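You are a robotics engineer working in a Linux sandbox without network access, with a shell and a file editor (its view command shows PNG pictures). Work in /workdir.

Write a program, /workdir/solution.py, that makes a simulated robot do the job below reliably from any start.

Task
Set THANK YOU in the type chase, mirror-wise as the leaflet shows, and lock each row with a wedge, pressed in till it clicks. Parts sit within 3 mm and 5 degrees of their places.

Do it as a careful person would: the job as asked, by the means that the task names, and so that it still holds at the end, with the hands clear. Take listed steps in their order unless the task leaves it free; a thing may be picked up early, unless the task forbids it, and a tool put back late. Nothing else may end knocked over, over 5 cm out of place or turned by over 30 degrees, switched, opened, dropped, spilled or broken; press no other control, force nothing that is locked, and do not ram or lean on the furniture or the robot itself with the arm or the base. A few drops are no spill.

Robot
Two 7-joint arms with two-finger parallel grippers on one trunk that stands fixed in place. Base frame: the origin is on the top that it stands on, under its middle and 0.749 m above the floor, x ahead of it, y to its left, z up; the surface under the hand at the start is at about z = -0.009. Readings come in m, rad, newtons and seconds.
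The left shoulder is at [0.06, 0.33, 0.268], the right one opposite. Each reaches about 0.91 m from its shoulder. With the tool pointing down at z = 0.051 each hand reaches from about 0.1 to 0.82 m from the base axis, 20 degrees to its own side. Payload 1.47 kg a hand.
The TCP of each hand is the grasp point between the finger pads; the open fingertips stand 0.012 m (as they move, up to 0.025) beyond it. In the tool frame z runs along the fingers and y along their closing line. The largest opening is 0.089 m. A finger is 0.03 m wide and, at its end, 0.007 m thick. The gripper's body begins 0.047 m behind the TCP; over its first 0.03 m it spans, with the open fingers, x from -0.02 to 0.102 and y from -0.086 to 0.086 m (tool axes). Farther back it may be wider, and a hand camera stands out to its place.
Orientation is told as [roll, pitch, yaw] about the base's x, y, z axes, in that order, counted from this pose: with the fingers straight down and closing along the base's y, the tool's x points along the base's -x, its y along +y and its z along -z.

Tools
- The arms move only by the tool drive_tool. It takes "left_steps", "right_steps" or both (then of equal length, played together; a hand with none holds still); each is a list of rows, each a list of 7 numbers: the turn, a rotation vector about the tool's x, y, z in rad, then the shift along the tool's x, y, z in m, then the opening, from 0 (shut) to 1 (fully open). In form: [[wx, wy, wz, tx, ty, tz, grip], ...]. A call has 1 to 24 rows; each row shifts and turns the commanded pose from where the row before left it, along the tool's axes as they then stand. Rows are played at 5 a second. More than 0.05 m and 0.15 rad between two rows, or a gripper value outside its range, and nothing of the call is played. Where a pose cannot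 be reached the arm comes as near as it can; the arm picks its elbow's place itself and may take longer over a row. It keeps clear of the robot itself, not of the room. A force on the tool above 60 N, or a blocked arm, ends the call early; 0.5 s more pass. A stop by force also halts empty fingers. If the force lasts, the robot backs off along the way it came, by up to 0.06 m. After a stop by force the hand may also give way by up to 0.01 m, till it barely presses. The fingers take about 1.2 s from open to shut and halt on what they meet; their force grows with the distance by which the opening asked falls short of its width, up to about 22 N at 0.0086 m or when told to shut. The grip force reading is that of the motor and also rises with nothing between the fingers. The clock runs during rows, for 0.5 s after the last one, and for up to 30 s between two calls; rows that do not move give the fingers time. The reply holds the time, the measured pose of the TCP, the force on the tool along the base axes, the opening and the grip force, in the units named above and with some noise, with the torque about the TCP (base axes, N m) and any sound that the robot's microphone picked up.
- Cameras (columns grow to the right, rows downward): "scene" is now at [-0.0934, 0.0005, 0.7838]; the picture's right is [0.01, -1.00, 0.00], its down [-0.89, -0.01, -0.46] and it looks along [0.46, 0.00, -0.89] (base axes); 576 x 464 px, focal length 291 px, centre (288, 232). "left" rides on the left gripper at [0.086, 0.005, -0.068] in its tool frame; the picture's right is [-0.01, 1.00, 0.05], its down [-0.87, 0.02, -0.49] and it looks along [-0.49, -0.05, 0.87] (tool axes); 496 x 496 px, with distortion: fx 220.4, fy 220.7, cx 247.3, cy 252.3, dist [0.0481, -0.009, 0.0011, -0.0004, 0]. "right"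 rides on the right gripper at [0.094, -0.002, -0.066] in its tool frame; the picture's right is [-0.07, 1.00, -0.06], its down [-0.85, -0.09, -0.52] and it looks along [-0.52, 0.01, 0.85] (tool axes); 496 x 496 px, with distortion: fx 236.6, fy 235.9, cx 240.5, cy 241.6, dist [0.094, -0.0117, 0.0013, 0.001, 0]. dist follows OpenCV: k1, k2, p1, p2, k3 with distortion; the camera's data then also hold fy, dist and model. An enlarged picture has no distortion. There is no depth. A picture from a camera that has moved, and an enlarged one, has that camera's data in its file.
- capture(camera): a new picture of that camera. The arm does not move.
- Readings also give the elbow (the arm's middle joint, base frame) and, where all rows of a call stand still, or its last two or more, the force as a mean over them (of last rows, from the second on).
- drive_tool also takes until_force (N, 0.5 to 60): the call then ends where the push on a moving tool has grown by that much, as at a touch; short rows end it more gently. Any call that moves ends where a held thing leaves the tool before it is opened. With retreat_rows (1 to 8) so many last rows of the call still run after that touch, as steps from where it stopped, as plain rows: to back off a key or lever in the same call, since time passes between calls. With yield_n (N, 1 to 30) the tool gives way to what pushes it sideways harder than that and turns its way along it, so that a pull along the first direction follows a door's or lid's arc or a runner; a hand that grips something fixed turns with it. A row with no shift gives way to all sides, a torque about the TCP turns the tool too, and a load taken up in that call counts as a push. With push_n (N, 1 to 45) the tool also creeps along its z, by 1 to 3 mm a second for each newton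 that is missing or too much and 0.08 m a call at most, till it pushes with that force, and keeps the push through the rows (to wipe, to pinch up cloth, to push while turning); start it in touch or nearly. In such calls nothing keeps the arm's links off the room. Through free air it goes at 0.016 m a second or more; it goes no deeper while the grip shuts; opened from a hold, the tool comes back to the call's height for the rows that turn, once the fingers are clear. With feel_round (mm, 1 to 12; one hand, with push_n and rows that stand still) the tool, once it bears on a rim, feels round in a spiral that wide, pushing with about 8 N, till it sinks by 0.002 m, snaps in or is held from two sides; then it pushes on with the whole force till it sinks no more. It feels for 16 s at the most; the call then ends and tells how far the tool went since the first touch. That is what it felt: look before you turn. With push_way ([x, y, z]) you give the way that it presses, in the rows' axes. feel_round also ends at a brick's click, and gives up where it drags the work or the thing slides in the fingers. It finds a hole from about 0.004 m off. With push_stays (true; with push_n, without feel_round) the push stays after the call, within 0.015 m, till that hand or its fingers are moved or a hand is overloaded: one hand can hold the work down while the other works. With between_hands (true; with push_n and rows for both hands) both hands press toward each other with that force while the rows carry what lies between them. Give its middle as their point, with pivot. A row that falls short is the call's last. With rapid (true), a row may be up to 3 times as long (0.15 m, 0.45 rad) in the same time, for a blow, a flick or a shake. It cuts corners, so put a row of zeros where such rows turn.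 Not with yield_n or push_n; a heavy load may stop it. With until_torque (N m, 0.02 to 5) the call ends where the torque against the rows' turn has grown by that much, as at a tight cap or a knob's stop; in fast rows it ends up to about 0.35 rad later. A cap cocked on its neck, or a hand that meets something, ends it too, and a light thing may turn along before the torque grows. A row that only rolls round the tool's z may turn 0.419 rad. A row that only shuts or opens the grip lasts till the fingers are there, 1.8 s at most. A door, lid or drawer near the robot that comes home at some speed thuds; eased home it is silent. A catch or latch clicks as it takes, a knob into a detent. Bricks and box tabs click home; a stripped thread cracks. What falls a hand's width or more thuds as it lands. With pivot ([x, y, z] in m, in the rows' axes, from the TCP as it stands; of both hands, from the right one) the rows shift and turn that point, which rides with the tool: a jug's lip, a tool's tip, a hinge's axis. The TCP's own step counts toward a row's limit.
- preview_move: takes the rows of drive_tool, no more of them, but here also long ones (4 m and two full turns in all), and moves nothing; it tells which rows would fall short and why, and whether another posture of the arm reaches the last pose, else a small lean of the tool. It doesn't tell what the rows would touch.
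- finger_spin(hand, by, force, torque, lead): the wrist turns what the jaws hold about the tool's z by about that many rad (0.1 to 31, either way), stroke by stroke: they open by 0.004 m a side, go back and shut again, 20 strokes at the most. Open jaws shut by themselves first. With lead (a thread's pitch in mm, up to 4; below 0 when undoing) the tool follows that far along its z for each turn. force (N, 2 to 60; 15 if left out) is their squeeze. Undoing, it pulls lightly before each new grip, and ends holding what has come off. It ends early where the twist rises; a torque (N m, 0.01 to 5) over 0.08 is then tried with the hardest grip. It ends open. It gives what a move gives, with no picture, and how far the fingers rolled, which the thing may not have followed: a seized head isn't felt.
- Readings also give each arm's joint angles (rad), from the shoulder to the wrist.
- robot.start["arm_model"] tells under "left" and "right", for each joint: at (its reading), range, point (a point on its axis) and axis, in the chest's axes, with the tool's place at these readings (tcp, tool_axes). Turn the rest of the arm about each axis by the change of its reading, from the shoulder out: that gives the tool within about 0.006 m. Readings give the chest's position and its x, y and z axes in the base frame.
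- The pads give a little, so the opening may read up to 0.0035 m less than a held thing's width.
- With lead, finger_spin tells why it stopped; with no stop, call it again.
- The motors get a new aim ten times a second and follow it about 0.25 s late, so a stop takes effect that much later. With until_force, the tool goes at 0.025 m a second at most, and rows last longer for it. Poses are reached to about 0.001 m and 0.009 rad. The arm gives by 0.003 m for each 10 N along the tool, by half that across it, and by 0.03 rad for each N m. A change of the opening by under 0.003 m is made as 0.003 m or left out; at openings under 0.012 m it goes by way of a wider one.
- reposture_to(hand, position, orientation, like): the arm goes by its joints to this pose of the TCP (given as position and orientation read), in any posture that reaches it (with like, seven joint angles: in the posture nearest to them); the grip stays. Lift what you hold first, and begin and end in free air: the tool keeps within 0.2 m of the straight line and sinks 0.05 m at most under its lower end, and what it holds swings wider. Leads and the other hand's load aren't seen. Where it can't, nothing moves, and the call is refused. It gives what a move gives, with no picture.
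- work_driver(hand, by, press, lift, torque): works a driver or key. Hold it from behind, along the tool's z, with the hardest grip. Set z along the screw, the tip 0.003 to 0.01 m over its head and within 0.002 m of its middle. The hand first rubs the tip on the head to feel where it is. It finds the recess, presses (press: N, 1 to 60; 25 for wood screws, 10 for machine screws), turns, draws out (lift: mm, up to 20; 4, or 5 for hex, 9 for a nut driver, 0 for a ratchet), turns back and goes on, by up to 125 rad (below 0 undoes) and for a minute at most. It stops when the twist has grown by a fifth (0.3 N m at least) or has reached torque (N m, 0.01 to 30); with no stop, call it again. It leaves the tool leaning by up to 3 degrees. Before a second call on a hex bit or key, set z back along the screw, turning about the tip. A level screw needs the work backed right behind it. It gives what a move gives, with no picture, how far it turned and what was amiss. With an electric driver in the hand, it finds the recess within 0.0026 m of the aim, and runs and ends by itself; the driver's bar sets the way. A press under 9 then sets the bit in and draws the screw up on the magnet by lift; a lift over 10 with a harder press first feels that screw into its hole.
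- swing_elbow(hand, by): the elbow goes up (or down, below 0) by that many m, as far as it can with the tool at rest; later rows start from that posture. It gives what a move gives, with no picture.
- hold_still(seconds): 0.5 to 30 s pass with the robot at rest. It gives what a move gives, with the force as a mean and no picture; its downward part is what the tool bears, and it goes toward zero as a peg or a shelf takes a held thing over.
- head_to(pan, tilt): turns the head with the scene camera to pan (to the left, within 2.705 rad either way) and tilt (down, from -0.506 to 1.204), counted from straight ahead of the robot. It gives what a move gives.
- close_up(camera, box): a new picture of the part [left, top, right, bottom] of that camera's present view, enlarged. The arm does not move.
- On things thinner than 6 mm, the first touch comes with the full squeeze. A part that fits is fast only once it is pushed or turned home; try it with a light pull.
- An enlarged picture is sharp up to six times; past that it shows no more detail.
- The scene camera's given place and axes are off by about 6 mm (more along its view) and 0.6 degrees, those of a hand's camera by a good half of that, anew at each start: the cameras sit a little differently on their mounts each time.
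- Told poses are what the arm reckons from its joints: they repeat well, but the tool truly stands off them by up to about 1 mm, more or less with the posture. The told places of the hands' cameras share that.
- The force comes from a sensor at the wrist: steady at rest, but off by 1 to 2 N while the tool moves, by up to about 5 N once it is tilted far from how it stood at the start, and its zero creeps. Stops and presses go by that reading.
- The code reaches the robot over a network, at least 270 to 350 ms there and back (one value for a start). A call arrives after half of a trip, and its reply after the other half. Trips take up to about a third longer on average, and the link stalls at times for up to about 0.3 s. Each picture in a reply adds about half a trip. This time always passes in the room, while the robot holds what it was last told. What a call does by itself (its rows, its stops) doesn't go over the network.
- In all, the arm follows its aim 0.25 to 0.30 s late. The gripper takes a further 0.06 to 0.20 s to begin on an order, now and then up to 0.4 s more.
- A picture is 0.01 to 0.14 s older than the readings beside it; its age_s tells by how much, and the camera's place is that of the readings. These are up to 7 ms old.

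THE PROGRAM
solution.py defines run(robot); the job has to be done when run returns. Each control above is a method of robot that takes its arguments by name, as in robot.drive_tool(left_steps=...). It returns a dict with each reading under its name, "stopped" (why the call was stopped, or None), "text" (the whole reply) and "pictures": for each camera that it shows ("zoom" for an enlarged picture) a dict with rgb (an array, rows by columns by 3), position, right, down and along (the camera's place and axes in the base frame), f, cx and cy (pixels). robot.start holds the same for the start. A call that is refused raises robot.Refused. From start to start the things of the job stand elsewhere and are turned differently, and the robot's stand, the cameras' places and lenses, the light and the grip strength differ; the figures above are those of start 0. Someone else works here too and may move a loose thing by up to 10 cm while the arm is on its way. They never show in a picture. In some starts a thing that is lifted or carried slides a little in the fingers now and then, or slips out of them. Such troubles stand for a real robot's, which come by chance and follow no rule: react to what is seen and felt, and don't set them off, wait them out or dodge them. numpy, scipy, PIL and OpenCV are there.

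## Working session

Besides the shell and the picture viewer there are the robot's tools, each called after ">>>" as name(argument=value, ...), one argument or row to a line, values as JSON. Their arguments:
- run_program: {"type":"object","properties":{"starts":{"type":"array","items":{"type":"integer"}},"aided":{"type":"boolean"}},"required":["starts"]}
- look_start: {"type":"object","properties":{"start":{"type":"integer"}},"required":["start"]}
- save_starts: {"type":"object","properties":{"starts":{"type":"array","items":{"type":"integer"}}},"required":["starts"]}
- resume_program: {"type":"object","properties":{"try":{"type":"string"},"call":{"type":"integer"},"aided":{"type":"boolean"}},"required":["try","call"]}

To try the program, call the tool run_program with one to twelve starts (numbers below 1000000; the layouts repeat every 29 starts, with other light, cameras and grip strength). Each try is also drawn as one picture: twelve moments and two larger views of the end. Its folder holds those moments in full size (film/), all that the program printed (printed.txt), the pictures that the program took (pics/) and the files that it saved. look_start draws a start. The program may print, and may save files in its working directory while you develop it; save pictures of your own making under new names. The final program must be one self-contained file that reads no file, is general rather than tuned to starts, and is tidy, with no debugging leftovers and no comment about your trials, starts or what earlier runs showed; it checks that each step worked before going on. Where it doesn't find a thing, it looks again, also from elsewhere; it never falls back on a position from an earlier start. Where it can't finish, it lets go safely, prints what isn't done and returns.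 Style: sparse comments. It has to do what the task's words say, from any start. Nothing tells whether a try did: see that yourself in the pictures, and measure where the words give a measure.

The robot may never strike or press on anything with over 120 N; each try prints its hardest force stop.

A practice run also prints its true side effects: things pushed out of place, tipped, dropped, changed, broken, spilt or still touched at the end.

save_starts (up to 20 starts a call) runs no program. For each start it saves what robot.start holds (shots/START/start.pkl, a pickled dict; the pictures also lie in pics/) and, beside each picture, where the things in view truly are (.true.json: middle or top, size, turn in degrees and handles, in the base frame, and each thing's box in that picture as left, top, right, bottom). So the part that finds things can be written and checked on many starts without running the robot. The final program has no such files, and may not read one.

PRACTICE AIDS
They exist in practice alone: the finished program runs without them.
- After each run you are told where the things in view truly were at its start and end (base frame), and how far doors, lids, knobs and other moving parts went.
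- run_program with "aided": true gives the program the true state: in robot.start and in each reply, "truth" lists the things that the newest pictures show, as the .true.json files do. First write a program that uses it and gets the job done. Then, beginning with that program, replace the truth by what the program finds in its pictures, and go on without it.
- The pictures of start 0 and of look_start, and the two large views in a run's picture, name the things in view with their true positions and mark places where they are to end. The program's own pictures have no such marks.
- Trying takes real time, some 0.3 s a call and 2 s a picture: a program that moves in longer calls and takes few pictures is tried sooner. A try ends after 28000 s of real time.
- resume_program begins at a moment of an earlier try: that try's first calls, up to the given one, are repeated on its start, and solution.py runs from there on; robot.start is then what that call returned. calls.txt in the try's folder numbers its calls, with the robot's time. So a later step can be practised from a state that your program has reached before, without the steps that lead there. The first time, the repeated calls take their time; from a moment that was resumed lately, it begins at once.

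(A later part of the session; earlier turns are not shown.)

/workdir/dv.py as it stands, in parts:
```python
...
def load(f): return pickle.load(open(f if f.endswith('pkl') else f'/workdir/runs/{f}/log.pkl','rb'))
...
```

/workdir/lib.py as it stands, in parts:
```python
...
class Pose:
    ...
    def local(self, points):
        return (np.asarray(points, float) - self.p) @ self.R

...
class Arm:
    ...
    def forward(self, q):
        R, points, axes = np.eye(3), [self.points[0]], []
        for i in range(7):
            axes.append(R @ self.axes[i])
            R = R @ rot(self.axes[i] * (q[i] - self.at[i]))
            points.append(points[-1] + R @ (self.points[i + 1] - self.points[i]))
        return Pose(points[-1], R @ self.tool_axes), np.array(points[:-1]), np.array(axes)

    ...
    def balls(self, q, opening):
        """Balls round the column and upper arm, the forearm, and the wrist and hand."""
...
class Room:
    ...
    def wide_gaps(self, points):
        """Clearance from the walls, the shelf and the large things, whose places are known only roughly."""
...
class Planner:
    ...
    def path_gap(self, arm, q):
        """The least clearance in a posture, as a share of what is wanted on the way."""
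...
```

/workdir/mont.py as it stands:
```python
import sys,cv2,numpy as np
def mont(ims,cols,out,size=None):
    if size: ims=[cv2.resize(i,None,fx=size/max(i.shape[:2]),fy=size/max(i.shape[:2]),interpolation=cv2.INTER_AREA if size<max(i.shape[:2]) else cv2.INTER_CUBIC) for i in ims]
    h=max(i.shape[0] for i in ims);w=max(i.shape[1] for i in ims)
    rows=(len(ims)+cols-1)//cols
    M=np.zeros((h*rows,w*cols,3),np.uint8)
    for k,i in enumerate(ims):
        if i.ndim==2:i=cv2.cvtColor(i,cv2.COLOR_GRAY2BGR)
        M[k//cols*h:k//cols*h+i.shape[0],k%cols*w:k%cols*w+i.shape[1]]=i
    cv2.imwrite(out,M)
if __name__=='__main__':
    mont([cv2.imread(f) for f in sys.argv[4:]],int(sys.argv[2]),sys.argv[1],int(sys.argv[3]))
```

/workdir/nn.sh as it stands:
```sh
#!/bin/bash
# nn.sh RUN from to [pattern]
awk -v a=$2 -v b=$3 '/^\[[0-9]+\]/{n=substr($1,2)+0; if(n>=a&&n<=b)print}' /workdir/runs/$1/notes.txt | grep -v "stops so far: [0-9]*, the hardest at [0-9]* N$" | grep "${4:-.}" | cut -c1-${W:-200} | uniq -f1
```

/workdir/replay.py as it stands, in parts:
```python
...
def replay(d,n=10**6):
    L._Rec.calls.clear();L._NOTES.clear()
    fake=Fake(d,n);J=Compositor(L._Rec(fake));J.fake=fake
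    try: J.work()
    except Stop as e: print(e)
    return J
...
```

```bash
cd /workdir && sed -n 268,320p src/g_plan.py; sed -n 1,118p src/h_scout.py
```

```text
        return min((own - OWN_GAP + 0.004) / 0.012, (wide + room.doubt / 2) / (0.02 + room.doubt / 2),
                   min(room.part_gap(low, [arm.part]), room.floor_gap(low)) / 0.012)

    def route(self, arm, reach):
        """Stations through which the arm gets to a reach by its joints without meeting anything."""
        def lifted(pose, q, rise):
            return arm.solve(pose.moved(EZ * rise), q)

        def tucked(q):
            return np.array([q[0] + q[2], -0.6, 0, 2.65, 0, 1.09, q[6]])

        @functools.cache
        def leg(a, b):
            count = int(np.abs(np.subtract(a, b) * (1, 1, 1, 1, 0.7, 0.7, 0.3)).max() / 0.05) + 3
            clear = np.inf
            for q in np.linspace(a, b, count)[1:-1]:
                if (clear := min(clear, self.path_gap(arm, q))) <= least:
                    break
            return clear

        routes = [[]]
        for rise in (0.04, 0.11):
            first, last = lifted(arm.pose, arm.q, rise), lifted(reach.hover, reach.q, rise)
            routes += [[last], [first], [first, last]]
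        halfway = (arm.q + reach.q) / 2
        between = Pose((arm.pose.p + reach.hover.p) / 2, arm.forward(halfway)[0].R)
        routes += [[lifted(between.moved(EX * x), halfway, 0.03)] for x in (0, 0.08, -0.08, 0.16, -0.16)]
        routes.append([lifted(arm.pose, arm.q, 0.23 - arm.pose.p[2])])
        middle = tucked(halfway)
        routes += [[middle], [first, middle, last], [tucked(arm.q), tucked(reach.q)],
                   [first, tucked(arm.q), tucked(reach.q), last]]
        scatter = np.random.default_rng(0).normal(size=(60, 7)) * (0.25, 0.25, 0.1, 0.35, 0.3, 0.3, 0.5)
        routes += [[np.clip(q, *(arm.limits + (0.1, -0.1)).T)] for q in np.linspace(arm.q, reach.q, 60) + scatter]
        wanted = min(1, 0.9 * self.path_gap(arm, arm.q), 0.9 * self.path_gap(arm, reach.q)) - 0.05
        best, least = None, min(0, wanted - 0.2)
        for stations in routes:
            if all(q is not None for q in stations):
                clear = min(leg(tuple(a), tuple(b)) for a, b in itertools.pairwise([arm.q, *stations, reach.q]))
                if clear > least:
                    best, least = stations, clear
                if best is not None and least >= wanted:
                    break
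        if best is None:
            raise Trouble(f"no free way was found for the {arm.name} arm")
        return [Reach(0, arm.forward(q)[0], q) for q in best] + [reach]


# ---------------------------------------------------------------- looking about

BEHIND_ARMS = [(0.19, -0.34), (0.19, 0.34)]  # where the head camera does not see the top
MIDDLE = [(x, y) for x in (0.2, 0.4) for y in (-0.11, 0.11)]
ALL_OVER = BEHIND_ARMS + MIDDLE + [(0.42, -0.36), (0.4, 0.3)]
HALF_TURNS = [Pose(R=rot(axis * np.pi)) for axis in (EX, EY, EZ)]


def evidence(shape, pose, views, covers):
    """A score that favours the guess that explains more edges, and the support. Views may be a little off."""
    fits = [refine(shape, pose, [view], 1.8 * MM, NUDGED, covers) for view in views]
    score = sum(len(view.trace(shape, fit, covers)[0]) * (support - 0.5) for view, (fit, support) in zip(views, fits))
    return score, np.mean([support for _, support in fits])


def robot_white(view):
    return colour_at(view, [(0.06, 0.33 * side, z) for side in (1, -1) for z in np.linspace(0.15, 0.3, 12)])


def guessed_white(view):
    """As bright as the lightest part of a view, with the cast of its least yellow part."""
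    colours = view.smooth(1.5)[view.valid]
    grey = colours[colours[:, 2] <= np.percentile(colours[:, 2], 10)]
    return np.r_[np.percentile(colours[:, 0], 95), np.median(grey[:, 1:], axis=0)]


def hand_eye(views, fits, scale, height, free_scale):
    """The camera's error on its mount and the size of the chase that bring all sightings of it to agree."""
    def misfit(x):
        error, chase = Pose(x[:3], rot(x[3:6])), Pose((*x[6:8], height), rot(EZ * x[8]))
        out = [x[:3] / 0.004, x[3:6] / 0.008, [x[9] / (0.03 if free_scale else 1e-5)]]
        for view, fit in zip(views, fits):
            seen = view.pose.inv() * fit
            seen = view.pose * error * Pose(seen.p * (1 + x[9]), seen.R)
            out += [(seen.p - chase.p) / (0.4 * MM), rotvec(seen.R @ chase.R.T) / 0.003]
        return np.concatenate(out)

    x = np.r_[np.zeros(6), fits[-1].p[:2], fits[-1].yaw, 0]
    for loss in ("soft_l1", "cauchy"):
        x = least_squares(misfit, x, loss=loss, f_scale=1.5, x_scale=0.01).x
    note("hand_eye", x[:6] * 1e3, scale * (1 + x[9]) * 204, x[6:8] * 1e3, height * 1e3, "\n", misfit(x)[7:].reshape(-1, 6))  #D
    if (np.abs(misfit(x)[7:]).reshape(-1, 6).max(1) > 5).sum() > 1:
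        raise Trouble("the sightings of the chase do not agree")
    return Pose(x[:3], rot(x[3:6])), Pose((*x[6:8], height), rot(EZ * x[8])), scale * (1 + x[9])


class Scout(Body):
    """Moves the arms about and keeps what is known of the room up to date."""

    def __init__(self, robot):
        super().__init__(robot)
        self.room = Room()
        self.planner = Planner(self.arms, self.room)
        self.scene_error = Pose()
        self.suspects, self.dismissed = [], []
        self.attempt = None
        self.chase_lost = False
        self.pictured = self.robot_balls()
        self.map_room([view_of(robot.start["pictures"]["scene"], Pose())])

    def travel(self, arm, reach):
        self.attempt = (arm, reach.hover)
        if not alike(arm.pose, reach.hover, 0.002, 0.02):
            for station in self.planner.route(arm, reach):
                self.swing_to(arm, station.hover, station.q)
                if np.abs(arm.q - station.q).max() > 0.2: note("posture differs", station.q, arm.q)  #D

    def park(self, *arms):
        for arm in sorted(arms, key=lambda a: SIDE[a.name] * a.pose.p[1]):
            if not arm.parked:
                self.travel(arm, self.planner.parking[arm.name])
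                arm.parked = True

    def go(self, arm, reach):
        self.park(self.arms[OTHER[arm.name]])
        self.travel(arm, reach)

    def visit(self, point, distance, radius, views=(), arms=None):
        """Takes a hand's camera to a point and gives that arm and its view."""
        bumps = self.bumps
        for _ in range(4):
            arm, reach = self.planner.viewpoint(arms or self.arms.values(), point, distance, [v.pose.p for v in views])
            try:
                self.go(arm, reach)
                return arm, self.look(arm, point, radius)
            except Trouble:
                self.planner.failures += [self.attempt] * 3
                if self.bumps > bumps:
                    raise
        raise Unreachable("no hand could get there to look")

    def scene_views(self):
        self.park(*self.arms.values())
        self.call("head_to", pan=0.0, tilt=1.05)
        lens, self.pictured = self.call("capture", camera="scene")["pictures"]["scene"], self.robot_balls()
        views = [view_of(lens, Pose())]
        for xs, ys in itertools.product(((0.04, 0.3), (0.29, 0.6)), ((-0.5, -0.19), (-0.2, 0.12), (0.11, 0.42))):
            corners = np.array([(x, y, 0) for x in xs for y in ys])
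            views.append(self.close_up("scene", lens, camera_pose(lens), corners, Pose()))
        for view in views:
            view.pose = self.scene_error * view.pose
        return views

    def robot_balls(self):
        return np.vstack([POST[:3]] + [b for arm in self.arms.values() for b in arm.balls(arm.q, arm.width)])

    def behind_robot(self, view, margin):
        hidden = np.zeros(view.valid.shape, np.uint8)
        for ball in self.pictured:
            if view.pose.local(ball[:3])[2] > 0.22:
                centre = view.project(ball[:3]).astype(int).tolist()
                cv2.circle(hidden, centre, int((ball[3] + margin) / view.pixel(ball[:3])), 1, -1)
        return hidden > 0

    def map_room(self, views):
        wide, top = views[0], overhead(views, MAP_LOW, MAP_HIGH, self.room.table, 0.0015)
```

```bash
cd /workdir && cat src/i_job.py; cat replay.py; ls runs/022_start59; cat mv.py; python3 mv.py 022_start95 leaflet
```

```text
# ---------------------------------------------------------------- the job

class Compositor(Scout):
    def __init__(self, robot):
        super().__init__(robot)
        self.places = [Place(row, index) for row, word in enumerate(ROWS) for index in range(len(word) + 1)]
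        self.prepared = False
        self.origin = None

    def work(self):
        setbacks = 0
        for _ in range(150):
            try:
                self.clear_hands()
                self.recover()
                if not self.prepared:
                    self.prepare()
                    self.prepared = True
                    self.search(BEHIND_ARMS, self.missing(), 0.7)
                place = next((place for place in self.places if not place.done), None)
                if place is not None:
                    self.advance(place)
                    setbacks *= not place.done
                else:
                    for row in range(len(ROWS)):
                        self.check_set(self.filled(row))
                    return
            except (Trouble, np.linalg.LinAlgError, cv2.error) as trouble:
                note("TROUBLE", trouble)  #D
                self.planner.failures += [self.attempt] if self.attempt else []
                setbacks += 1
                if setbacks > 10 or self.bumps > 1:
                    print(f"Giving up: {trouble}.")
                    return

    def clear_hands(self):
        """Lifts the fingers off the work and takes what is still held back to where it lay."""
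        for arm in self.arms.values():
            if arm.part is None and arm.opening < min(arm.width + 0.002, 0.01):
                self.grip(arm, max(arm.width + 0.008, 0.02))
            rise = self.room.table + 0.085 - arm.pose.p[2]
            if rise > 0.004:
                self.approach(arm, arm.pose.moved(EZ * rise), 15.0)
            if arm.part is not None:
                self.put_down(self.origin)

    def recover(self):
        """Looks for what has gone astray."""
        room = self.room
        lost = [part for part in room.parts if part.lost]
        room.parts = [part for part in room.parts if not part.lost]
        if self.prepared and self.chase_lost:
            self.survey()
        for part in lost:
            self.suspects, self.dismissed = [], []
            self.search([part.pose.p], [part.kind], 0.6)

    def advance(self, place):
        room = self.room
        if place.part is not None:
            return self.press(place)
        if place.blocked and place.index:
            place.blocked = False
            return self.check_set(self.filled(place.row))
        parts = [part for part in room.loose if part.kind == place.kind]
        if not parts:
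            return self.find(place.kind)
        seat = room.chase * place.seat(room.scale)
        part = min(parts, key=lambda p: np.linalg.norm(p.pose.p - seat.p) - upright(p.pose))
        move = self.planner.next_move(part, place) if part.sure else None
        part = move.part if move else part
        if not part.sure:
            return self.confirm(part)
        note("MOVE", part.kind, move.pick.arm.name, "set" if move.place else "put", move.cost, "pick", move.pick.cost, "lean", np.degrees(np.arccos(min(1, -move.pick.reach.hover.R[2, 2]))), "->", _ps(move.rest))  #D
        if self.take(part, move.pick):
            return self.set_part(move) if move.place else self.put_down(move)

    def find(self, kind):
        self.survey()
        for points, least in ((BEHIND_ARMS, 0.7), (ALL_OVER, 0.5)):
            self.search(points, [kind], least)
        if kind in self.missing():
            raise Trouble(f"the {kind} was not found")

    def confirm(self, part):
        self.check_round(part, self.visit(part.pose.p, 0.19, 0.085)[1])
        if not part.sure:
            self.room.parts.remove(part)
            self.examine(part.pose)

    def take(self, part, pick):
        """Picks a part up. Gives False if a last look calls for another plan."""
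        arm, planned = pick.arm, part.pose
        self.grip(arm, pick.opening)
        self.go(arm, pick.reach)
        self.check_round(part, self.look(arm, part.pose.p, 0.06))
        if not (part.sure and alike(planned, part.pose, 0.005, 0.12)):
            return False
        if not self.planner.reach(arm, part, part.pose, pick.grasp, pick.opening, pick.in_row):
            self.planner.failures.append(self.attempt)
            return False
        pose, tool = part.pose, part.pose * pick.grasp
        way = way_out(tool, pose)
        if self.approach(arm, tool.moved(way * 0.025)) or self.touch(arm, tool):
            note("early touch", (arm.pose.p - tool.p) * 1e3, arm.force)  #D
            if finger_overlap(part, pose.inv() * arm.pose) < 5 * MM or arm.pose.p[2] - tool.p[2] > 0.007:
                self.planner.felt.append(under_fingers(arm.pose, pick.opening))
                raise Trouble(f"the fingers met something on the way to the {part.kind}")
            self.drive(arm, arm.aim.moved(way * MM))
        self.grip(arm, 0)
        closing = pick.grasp.R[:, 1]
        note("gripped", arm.width * 1e3, 2e3 * part.extent(closing), arm.force, (arm.pose.p - tool.p) * 1e3)  #D
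        if not -4.5 * MM < arm.width - 2 * part.extent(closing) < 1.5 * MM:
            self.grip(arm, pick.opening)
            raise Trouble(f"the fingers did not close on the {part.kind}")
        offset = pose.local(arm.pose.p)
        arm.part, arm.grasp = part, Pose(offset - closing * (offset @ closing), pick.grasp.R)
        self.origin = Move(0, part, pick, pose, pick.reach, None)
        if self.touch(arm, arm.aim.moved(way * 0.012), 15.0):
            self.let_go(arm, pick.opening, pick.reach.hover)
            raise Trouble(f"the {part.kind} is stuck")
        self.drive(arm, tool.moved(way * HOVER), 0.012)
        return True

    def see_held(self, arm):
        """Measures how the part sits in the fingers."""
        part = arm.part
        view = self.look(arm, part.pose.p, 0.04, masked=False)
        view.pose = arm.pose.inv() * view.pose
        covers = finger_boxes(Pose(), 2 * part.extent(np.round(arm.grasp.R[:, 1])))
        sliding, turning = (dict(freedom=np.array([0.006, 0.002, 0.006, 1e-4, turn, 1e-4]), covers=covers)
                            for turn in (1e-4, 0.3))
        held = arm.grasp.inv()
        pose, support = refine(part.shape, held, [view], **turning)
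        if support < 0.78:
            slid = [held.moved((x, 0, z), EY * a) for x in (-0.004, 0, 0.004) for z in (-0.003, 0, 0.003, 0.006)
                    for a in (-0.25, 0, 0.25)]
            pose, _ = best_fit(part.shape, [pose] + slid, [view], reach=3.5 * MM, **turning)
            pose, support = refine(part.shape, pose, [view], **turning)
        if alike(pose, held, 1, 0.05):
            pose, _ = refine(part.shape, Pose(pose.p, held.R), [view], **sliding)
        note("held", (pose.p - held.p) * 1e3, np.degrees(rotvec(pose.R @ held.R.T)[1]), support)  #D
        if support > 0.5:
            arm.grasp = pose.inv()
            part.pose = arm.pose * pose
        return support > 0.5

    def let_go(self, arm, opening, hover):
        part, arm.part = arm.part, None
        self.grip(arm, opening)
        self.drive(arm, arm.aim.moved(way_out(arm.pose, part.pose) * (hover.p[2] - arm.pose.p[2])), 0.015)

    def put_down(self, move):
        arm, part = move.pick.arm, move.part
        self.go(arm, move.reach)
        self.see_held(arm)
        tool = move.rest * arm.grasp
        if not alike(tool, move.rest * move.pick.grasp, 0.02, 0.12):
            tool = move.rest * move.pick.grasp
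        if not self.approach(arm, tool.moved(EZ * 0.025)):
            self.touch(arm, tool.moved(-EZ * 0.02), 3.0)
        note("put", (arm.pose.p - tool.p) * 1e3, arm.force)  #D
        turned = upper_face(self.origin.rest) @ upper_face(move.rest) < 1
        part.carries, part.examined = 0 if turned else part.carries + 1, False
        part.pose = Pose((*part.pose.p[:2], move.rest.p[2]), move.rest.R)
        self.let_go(arm, move.pick.opening, move.reach.hover)

    def enter(self, arm, seat, nudge):
        """Lowers the held part into its slot, a letter a little apart from its neighbour. Tells whether it went in."""
        part, chase = arm.part, self.room.chase
        tool = chase * seat * arm.grasp
        if placed(tool, finger_balls(0.034))[:, 2].min() < chase.p[2] - 0.3 * MM:
            raise Trouble(f"the {part.kind} sits badly in the fingers")
        entry = tool.moved(chase.R @ (0 if part.kind == WEDGE else -4, nudge, 0) * MM)
        if not self.approach(arm, entry.moved(EZ * (0.025 if arm.pose.p[2] > tool.p[2] + 0.02 else 0.013))):
            self.touch(arm, entry.moved(-EZ * 0.004))
        note("entry", nudge, chase.R.T @ (arm.pose.p - entry.p) * 1e3, chase.R.T @ arm.force)  #D
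        if arm.pose.p[2] - tool.p[2] < (0.0055 if part.kind == WEDGE else 0.003):
            return True
        self.drive(arm, arm.aim.moved(EZ * 0.004))
        return False

    def set_part(self, move):
        arm, part, place, room = move.pick.arm, move.part, move.place, self.room
        seat = room.chase.inv() * move.rest
        self.go(arm, move.reach)
        place.clicks_before = self.clicks
        for nudges in ((0,), (0, 0.5, -0.5), (0, 0.9, -0.9, 0.3, -0.3, 1.4, -1.4)):
            if not self.see_held(arm):
                raise Trouble(f"the {part.kind} is not seen in the fingers")
            self.sight_chase(arm, [seat])
            if any(self.enter(arm, seat, nudge) for nudge in nudges):
                break
            self.drive(arm, arm.aim.moved(EZ * (move.reach.hover.p[2] - 0.015 - arm.pose.p[2])), 0.012)
        else:
            place.blocked = True
            raise Trouble(f"the {part.kind} does not go into its slot")
        if part.kind == WEDGE:
            self.drive(arm, arm.aim.moved(-EZ * 0.02), 0.0015, until_force=10.0)
            place.clicked = self.clicks > place.clicks_before
            note("pushed", (room.chase.local(part.pose.p) - seat.p) * 1e3, arm.force, place.clicked)  #D
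        else:
            goal = arm.aim.moved(room.chase.R @ (4.5, 0, 0.6) * MM)
            for _ in range(3):
                if not self.touch(arm, goal, 3.0) or (goal.p - arm.pose.p) @ room.chase.R[:, 0] < 1.2 * MM:
                    break
            note("slid", (room.chase.local(part.pose.p) - seat.p) * 1e3, room.chase.R.T @ arm.force)  #D
        self.let_go(arm, 2 * part.extent(EY) + 0.006, move.reach.hover)
        place.part, part.seat = part, seat
        self.check_set([place], arm)
        if place.index == len(ROWS[place.row]) - 1:
            self.check_set(self.filled(place.row))

    def press(self, place):
        """Presses a wedge home with the shut fingertips, keeping them off its neighbour."""
        room, part = self.room, place.part
        seat, height = room.chase * place.seat(room.scale), part.extent(EZ) + fingertip(0)
        stands = [(cost, Pose((part.extent(EX) - half - 2.5 * MM, 0, height), rot(EZ * (yaw + turn)) @ DOWN))
                  for cost, half, yaw in ((0, 7 * MM, np.pi / 2), (2, FINGER, 0)) for turn in (0, np.pi)]
        best = cheapest(Pick(cost + reach.cost + 0.2 * np.abs(reach.q - arm.q).max(), arm, stand, 0, reach, True)
                        for arm in self.arms.values() for cost, stand in stands
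                        if (reach := self.planner.posture(arm, seat * stand, seat * stand.moved(EZ * 0.05), 0.05)))
        if best is None:
            raise Trouble("no hand reaches the wedge")
        arm = best.arm
        self.go(arm, best.reach)
        self.grip(arm, 0)
        self.sight_chase(arm, [part.seat])
        tool = room.chase * place.seat(room.scale) * best.grasp
        touched = self.approach(arm, tool.moved(EZ * 0.015)) or self.touch(arm, tool.moved(-EZ * 0.004))
        note("press touch", (arm.pose.p - tool.p) * 1e3, arm.force, best.cost)  #D
        if touched and arm.pose.p[2] - tool.p[2] < 0.009:
            self.push_home(arm, (2.0, 5.0, 9.0, 14.0, 20.0, 27.0, 36.0, 45.0))
        place.clicked = self.clicks > place.clicks_before
        self.drive(arm, arm.aim.moved(EZ * 0.05), 0.01)
        self.grip(arm, 0.05)
        self.check_set([place], arm)
        if not place.clicked:
            place.vacate()
            raise Trouble(f"{place} did not click")

    def filled(self, row):
        return [place for place in self.places if place.row == row and place.part is not None]

    def sight_chase(self, arm, seats):
        view = self.look(arm, self.room.chase(np.mean([seat.p for seat in seats], 0) * (0.8, 0.5, 0)), 0.1)
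        self.fit_chase(view)
        return view

    def sits(self, place, views):
        """One view tells little of height and tilt, so it only tests whether the part may be down in its place."""
        part, wanted = place.part, self.room.chase * place.part.seat
        loose_wedge = part.kind == WEDGE and not place.clicked
        covers = [box for box in self.covers(part) if box.distance(wanted.p) < 0.04]
        views = [view for view in views if len(view.trace(part.shape, wanted, covers)[0]) > 35]
        freedom = FREE if len(views) > 1 else FLAT if loose_wedge else SLIDING
        pose, support = refine(part.shape, wanted, views, freedom=freedom, covers=covers)
        off = wanted.local(pose.p) * (1, 1, 0.25 if loose_wedge else 0.8)
        note("check", part.kind, len(views), wanted.local(pose.p) * 1e3, np.degrees(rotvec(wanted.R.T @ pose.R)), support)  #D
        locked = self.filled(place.row)[-1].clicked
        return support > 0.62 and np.linalg.norm(off) < (2.8 if locked else 2.2) * MM and alike(wanted, pose, 1, 0.085)

    def check_set(self, places, arm=None):
        """Makes sure that the parts of these places sit in them; in doubt it looks from other sides too."""
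        room, views = self.room, []
        for _ in range(3):
            if views or arm is None:
                arm, _ = self.visit(np.mean([room.chase(place.part.seat.p) for place in places], 0), 0.2, None, views)
            before = room.chase
            view = self.sight_chase(arm, [place.part.seat for place in places])
            for earlier in views:
                earlier.pose = room.chase * before.inv() * earlier.pose
            views.append(view)
            places = [place for place in places if not self.sits(place, views)]
            if not places:
                return
        row = self.filled(places[0].row)
        for place in places if row[-1].clicked else row[row.index(places[0]):]:
            place.part.lost = not self.refit(place.part, view)
            place.vacate()
        raise Trouble(f"{places[0]} is not in its place")

    def release(self):
        """Lowers what is still held straight down till it bears, and lets go of it."""
        for arm in self.arms.values():
            if arm.part is not None:
                above = arm.aim
                self.approach(arm, above.moved(EZ * (self.room.table - above.p[2])))
                self.let_go(arm, arm.width + 0.012, above)

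    def finish(self):
        for step in (self.clear_hands, self.release, lambda: self.park(*self.arms.values())):
            try:
                step()
            except Trouble as trouble:
                print(f"While clearing the hands: {trouble}.")
        undone = [str(place) for place in self.places if not place.done]
        print("Not done: " + ", ".join(undone) + "." if undone else "THANK YOU is set and both rows are locked.")


def run(robot):
    compositor = Compositor(robot)
    try:
        compositor.work()
    finally:
        compositor.finish()
"""python3 replay.py RUN_DIR [stop_at] : replays the recorded replies; import for J=replay(dir, n)"""
import sys,pickle,subprocess,builtins,numpy as np
subprocess.run('cd /workdir; cat src/*.py dev/log.py > devlib.py',shell=True)
sys.path.insert(0,'/workdir')
import devlib as L
from devlib import *
from mont import mont
class Stop(BaseException): pass
class Fake:
    class Refused(Exception): pass
    def __init__(s,d,n):
        s.start,s.calls=pickle.load(open(f'/workdir/runs/{d}/calls.pkl','rb'));s.i=0;s.n=min(n,len(s.calls))
    def __getattr__(s,name):
        def f(**k):
            if s.i>=s.n: raise Stop('end')
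            nm,kk,r=s.calls[s.i]
            if nm!=name: raise Stop(f'diverged at {s.i}: {name} vs recorded {nm}')
            s.i+=1
            if isinstance(r,str): raise s.Refused(r)
            return r
        return f
def replay(d,n=10**6):
    L._Rec.calls.clear();L._NOTES.clear()
    fake=Fake(d,n);J=Compositor(L._Rec(fake));J.fake=fake
    try: J.work()
    except Stop as e: print(e)
    return J
def draw(view,items,k=1):
    im=cv2.resize(np.where(view.valid[...,None],view.rgb[...,::-1],view.rgb[...,::-1]//2+np.uint8([60,0,0])),None,fx=k,fy=k,interpolation=cv2.INTER_CUBIC)
    for it in items:
        _,uv,_,_=view.trace(it[0],it[1],it[2] if len(it)>2 else ())
        for u in uv: cv2.circle(im,tuple(np.round(((u+.5)*k-.5)*8).astype(int)),7,(0,255,0),-1,cv2.LINE_AA,3)
    return im
if __name__=='__main__':
    replay(sys.argv[1],*map(int,sys.argv[2:3]));print('\n'.join(L._NOTES[-int((sys.argv[3:] or [40])[0]):]))
calls.pkl
calls.txt
film
film.png
notes.txt
pics
printed.txt
solution.py
import pickle,sys,numpy as np
st,calls=pickle.load(open(f'runs/{sys.argv[1]}/calls.pkl','rb'))
last={}
for i,r in enumerate([st]+[c[2] for c in calls]):
    if isinstance(r,dict):
        for t in r.get('truth',[]):
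            n=t['name']
            if any(k in n for k in sys.argv[2:]):
                if n in last and np.linalg.norm(np.subtract(last[n][1],t['centre']))>.003: print(n,last[n],'->',i,t['centre'],t['yaw'])
                last[n]=(i,t['centre'])
type leaflet (263, [0.574, -0.222, 0.128]) -> 264 [0.579, -0.221, 0.128] -102.0
```

View /workdir/runs/022_start59/film.png

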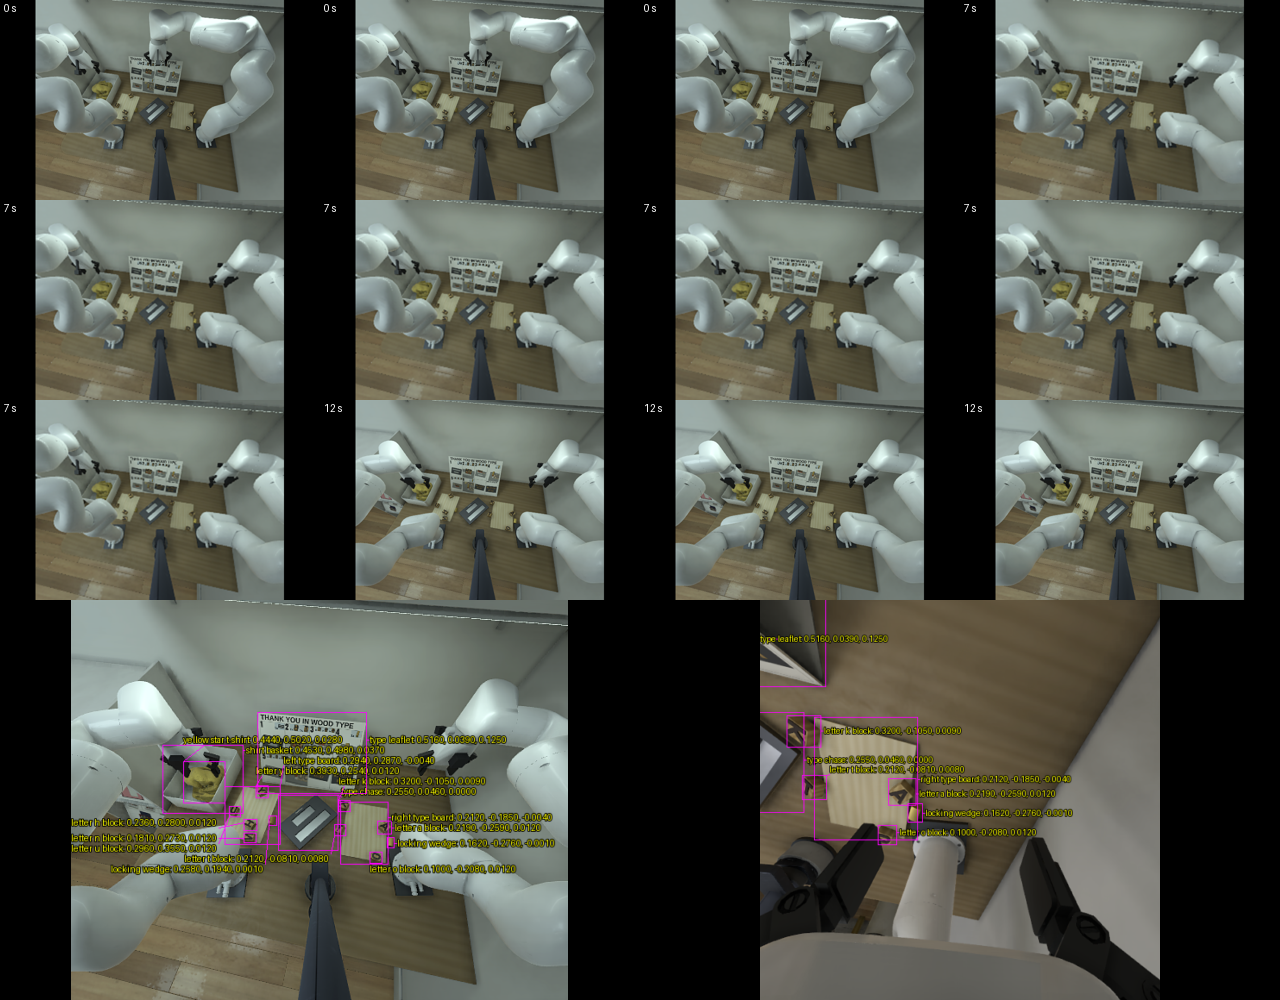

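```bash
cd /workdir && cat > /tmp/a.py <<'E'
import pickle,numpy as np
st,calls=pickle.load(open('runs/022_start59/calls.pkl','rb'))
for k in st:
    if k not in('pictures','arm_model','truth','text'): print(k,st[k])
for c in calls[:3]:
    print(c[0],c[1]); print(c[2]['text'])
E
python3 /tmp/a.py; python3 cc.py 022_start95 255-270; W=200 ./nn.sh 022_start95 250 270
```

```text
stopped None
clock 0.0
left_position [0.4357, 0.4695, 0.2637]
left_orientation [0.0, 0.0, 0.0]
left_force [0.0, 0.0, 0.0]
left_moment [0.0, 0.0, 0.0]
left_grip_width 0.0888
left_grip_force 0.2
left_joint angles [-0.857, -0.281, 0.452, 2.197, 0.131, 1.203, 2.674]
left_elbow [0.0538, 0.2882, 0.563]
right_position [0.4627, 0.0081, 0.3049]
right_orientation [0.0, 0.0, 0.0]
right_force [0.0, 0.0, 0.0]
right_moment [0.0, 0.0, 0.0]
right_grip_width 0.0888
right_grip_force 0.0
right_joint angles [0.265, 0.18, 0.483, 1.623, -0.086, 1.36, -2.382]
right_elbow [0.148, -0.2809, 0.548]
chest position [0.0001, 0.0, 0.268]
chest axes [[1.0, 0.0, 0.0], [0.0, 1.0, 0.0], [0.0, 0.0, 1.0]]
head pan, tilt [-0.003, 1.059]
reposture_to {'hand': 'right', 'position': [0.32, -0.38, 0.25], 'orientation': [0.0, 0.0, 3.141592653589793], 'like': [-0.18986377662207587, -0.7521496941450313, 0.0, 2.6057024648759843, 2.631372636230367e-06, 1.288002782421692, -0.18987062700115587]}
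clock: 1.9
left_position: [0.4357, 0.4696, 0.2636]
left_orientation: [0.0, 0.002, 0.0]
left_force: [0.2, 0.0, -0.1]
left_moment: [0.01, 0.02, 0.0]
left_grip_width: 0.0888
left_grip_force: 0.1
left_joint angles: [-0.857, -0.281, 0.452, 2.197, 0.131, 1.203, 2.674]
left_elbow: [0.0538, 0.2882, 0.563]
right_position: [0.4677, -0.0391, 0.3047]
right_orientation: [-0.03, -0.025, -0.295]
right_force: [0.1, 0.0, 0.0]
right_moment: [0.01, 0.02, -0.01]
right_grip_width: 0.0888
right_grip_force: 0.1
right_joint angles: [0.225, 0.087, 0.433, 1.723, -0.077, 1.349, -2.173]
right_elbow: [0.1259, -0.292, 0.556]
the right forearm leant on something, up to 31 N
chest position: [0.0001, 0.0, 0.268]
chest axes: [[1.0, 0.0, 0.0], [0.0, 1.0, 0.0], [0.0, 0.0, 1.0]]
head pan, tilt: [-0.003, 1.059]
stops so far: 1
stopped (right hand): the arm was blocked; the commanded pose is now the measured one
reposture_to {'hand': 'right', 'position': [0.32, -0.38, 0.25], 'orientation': [0.0, 0.0, 3.141592653589793], 'like': [-0.18986377662207587, -0.7521496941450313, 0.0, 2.6057024648759843, 2.631372636230367e-06, 1.288002782421692, -0.18987062700115587]}
clock: 4.2
left_position: [0.4357, 0.4694, 0.2636]
left_orientation: [0.0, 0.002, 0.0]
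left_force: [0.1, 0.0, 0.0]
left_moment: [0.02, 0.02, -0.01]
left_grip_width: 0.0888
left_grip_force: 0.1
left_joint angles: [-0.857, -0.281, 0.452, 2.197, 0.131, 1.203, 2.674]
left_elbow: [0.0538, 0.2882, 0.563]
right_position: [0.4641, -0.0573, 0.29]
right_orientation: [-0.042, -0.033, -0.405]
right_force: [0.1, 0.1, 0.0]
right_moment: [-0.01, 0.02, 0.0]
right_grip_width: 0.0888
right_grip_force: 0.0
right_joint angles: [0.213, 0.047, 0.415, 1.808, -0.072, 1.311, -2.089]
right_elbow: [0.1159, -0.2961, 0.558]
the right forearm leant on something, up to 40 N
chest position: [0.0001, 0.0, 0.268]
chest axes: [[1.0, 0.0, 0.0], [0.0, 1.0, 0.0], [0.0, 0.0, 1.0]]
head pan, tilt: [-0.003, 1.059]
hardest press of base, trunk or arm so far: 38 N
stops so far: 2
stopped (right hand): the arm was blocked; the commanded pose is now the measured one
reposture_to {'hand': 'right', 'position': [0.32, -0.38, 0.25], 'orientation': [0.0, 0.0, 3.141592653589793], 'like': [-0.18986377662207587, -0.7521496941450313, 0.0, 2.6057024648759843, 2.631372636230367e-06, 1.288002782421692, -0.18987062700115587]}
clock: 7.4
left_position: [0.4357, 0.4694, 0.2636]
left_orientation: [0.0, 0.002, 0.0]
left_force: [0.1, -0.1, -0.1]
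left_moment: [0.02, 0.01, 0.0]
left_grip_width: 0.0888
left_grip_force: 0.0
left_joint angles: [-0.857, -0.281, 0.452, 2.197, 0.131, 1.203, 2.674]
left_elbow: [0.0538, 0.2882, 0.563]
right_position: [0.3199, -0.38, 0.2503]
right_orientation: [-0.002, 0.002, 3.14]
right_force: [0.0, 0.0, -0.4]
right_moment: [0.01, 0.0, 0.01]
right_grip_width: 0.0888
right_grip_force: 0.1
right_joint angles: [-0.182, -0.754, -0.009, 2.606, -0.003, 1.288, -0.185]
right_elbow: [-0.1, -0.3009, 0.5181]
chest position: [0.0001, 0.0, 0.268]
chest axes: [[1.0, 0.0, 0.0], [0.0, 1.0, 0.0], [0.0, 0.0, 1.0]]
head pan, tilt: [-0.003, 1.059]
hardest press of base, trunk or arm so far: 38 N
stops so far: 2
255 drive left 2 rows [0. 0. 0.] g47 fNone -> [509.5 147.  118. ] F [0.5, 0.4, 0.3] w47.6
256 repos left [0.504 0.144 0.132] like [ 0.53  0.08  0.    2.32 -0.78  0.66 -1.41] -> [504.1 143.3 132. ] F [0.7, 0.5, 0.7] w47.6
257 repos left [0.504 0.144 0.092] like [ 0.52  0.17  0.    2.33 -0.88  0.59 -1.3 ] -> [504.6 143.1  92.4] F [0.8, 0.3, 0.8] w47.6
258 close left 
259 drive left 8 rows [13.5  0.8 32.5] g47 f4.0 -> [506.5 146.4  56.8] F [0.4, 0.3, 0.8] w47.6
260 drive left 11 rows [ 9.6 -0.  23.1] g47 f4.0 -> [508.1 147.2  31. ] F [0.5, 0.3, 0.7] w47.6
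261 drive left 2 rows [0. 0. 0.] g0 fNone -> [508.2 147.1  31.3] F [0.3, 0.7, 1.0] w36.0
262 drive left 5 rows [ -4.6   0.  -11.1] g0 f15.0 -> [507.4 147.1  42.8] F [0.7, 0.2, 0.8] w36.0
263 drive left 5 rows [-18.8   0.  -44.8] g0 fNone -> [503.6 144.6  92.4] F [0.3, 0.4, 0.3] w36.0
264 repos left [ 0.367 -0.168  0.103] like [0.8  0.47 0.   1.93 1.12 0.86 1.03] -> [ 367.2 -168.5  103.5] F [0.1, 0.9, -0.4] w36.0
265 close left 
266 drive left 9 rows [ 4.5 -0.1 42.6] g0 f4.0 -> [ 355.  -190.7   69.1] F [0.3, 0.9, -0.4] w36.0
267 drive left 18 rows [29.3 -0.1 34.1] g0 f3.0 -> [ 354.8 -191.1   45.4] F [0.4, 0.7, 0.6] w36.0 STOP
268 drive left 2 rows [0. 0. 0.] g47 fNone -> [ 354.8 -191.1   45.4] F [0.1, 0.7, 0.1] w47.2
269 drive left 5 rows [-21.5  -0.  -57.9] g47 fNone -> [ 365.4 -171.3  103.9] F [0.1, 0.7, -0.4] w47.2
270 drive right 2 rows [0. 0. 0.] g47 fNone -> [ 319.9 -380.3  249.9] F [-0.1, 0.3, 0.4] w47.2
[252] chase [ 266.75 -154.3    12.41] y-0.0 t0.0 0.87
[252] check wedge 1 [-0.16 -0.04 -0.  ] [-0.   -0.    0.37] 0.91
[254]   refit Y [509.44 147.83  12.55] y-146.3 t16.6 0.86 moved [  1.04 -15.8   -1.74]
[254] MOVE Y left put 3.76 pick 1.33 lean 28.66 -> [ 351.88 -194.76   24.87] y60.0 t0.0
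[258]   refit Y [508.69 147.69  12.65] y-146.3 t17.4 0.87 moved [-0.75 -0.15  0.1 ]
[261] gripped 36.00 36.19 [0.3 0.7 1. ] [-0.33 -0.5  -0.76]
[265] held [0.87 0.05 1.09] -4.50 0.82
[267] put [ 0.5  -0.62  1.12] [0.4 0.7 0.6]
[269] MOVE Y right set 0.30 pick 0.23 lean 0.00 -> [ 300.8  -184.05   14.22] y-0.0 t0.0
```

```bash
cd /workdir; ls runs/022_start59/film runs/022_start59/pics; cat runs/022_start59/printed.txt
```

```text
runs/022_start59/film:
00_0s.png
01_0s.png
02_0s.png
03_7s.png
04_7s.png
05_7s.png
06_7s.png
07_7s.png
08_7s.png
09_12s.png
10_12s.png
11_12s.png

runs/022_start59/pics:
000_left.json
000_left.png
000_right.json
000_right.png
000_scene.json
000_scene.png
Giving up: the right arm did not arrive: stopped (right hand): the arm was blocked; the commanded pose is now the measured one.
Not done: the T of THANK, the H of THANK, the A of THANK, the N of THANK, the K of THANK, the wedge of THANK, the Y of YOU, the O of YOU, the U of YOU, the wedge of YOU.
calls 4 cpu 1 troubles ['[1] TROUBLE the right arm did not arrive: stopped (right hand): the ar', '[2] TROUBLE the right arm did not arrive: stopped (right hand): the ar']
```

```bash
cd /workdir && cat > /tmp/a.py <<'E'
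from replay import *
np.set_printoptions(precision=3,suppress=True,linewidth=200)
J=replay('022_start59',0)
a=J.arms['right'];R=J.room
st,calls=J.fake.start,J.fake.calls
for t in st['truth']: print(t['name'],t['centre'],t.get('size'),t.get('yaw'))
for q in [a.q]+[np.array(c[2]['right_joint angles']) for c in calls[:2]]:
    u,f,h=a.balls(q,0.089)
    print('q',q,'path gap',J.planner.path_gap(a,q))
    print(np.c_[f,R.wide_gaps(f[:,:3])-f[:,3],R.leaflet.local(f[:,:3])])
    print(a.forward(q)[1])
im=st['pictures']['scene']['rgb'][...,::-1]
cv2.imwrite('v1.png',cv2.resize(im,None,fx=2,fy=2,interpolation=cv2.INTER_CUBIC))
E
PYTHONPATH=. python3 /tmp/a.py
```

```text
Traceback (most recent call last):
  File "/tmp/a.py", line 1, in <module>
    from replay import *
  File "/workdir/replay.py", line 5, in <module>
    import devlib as L
  File "/workdir/devlib.py", line 7, in <module>
    import cv2
ModuleNotFoundError: No module named 'cv2'
```

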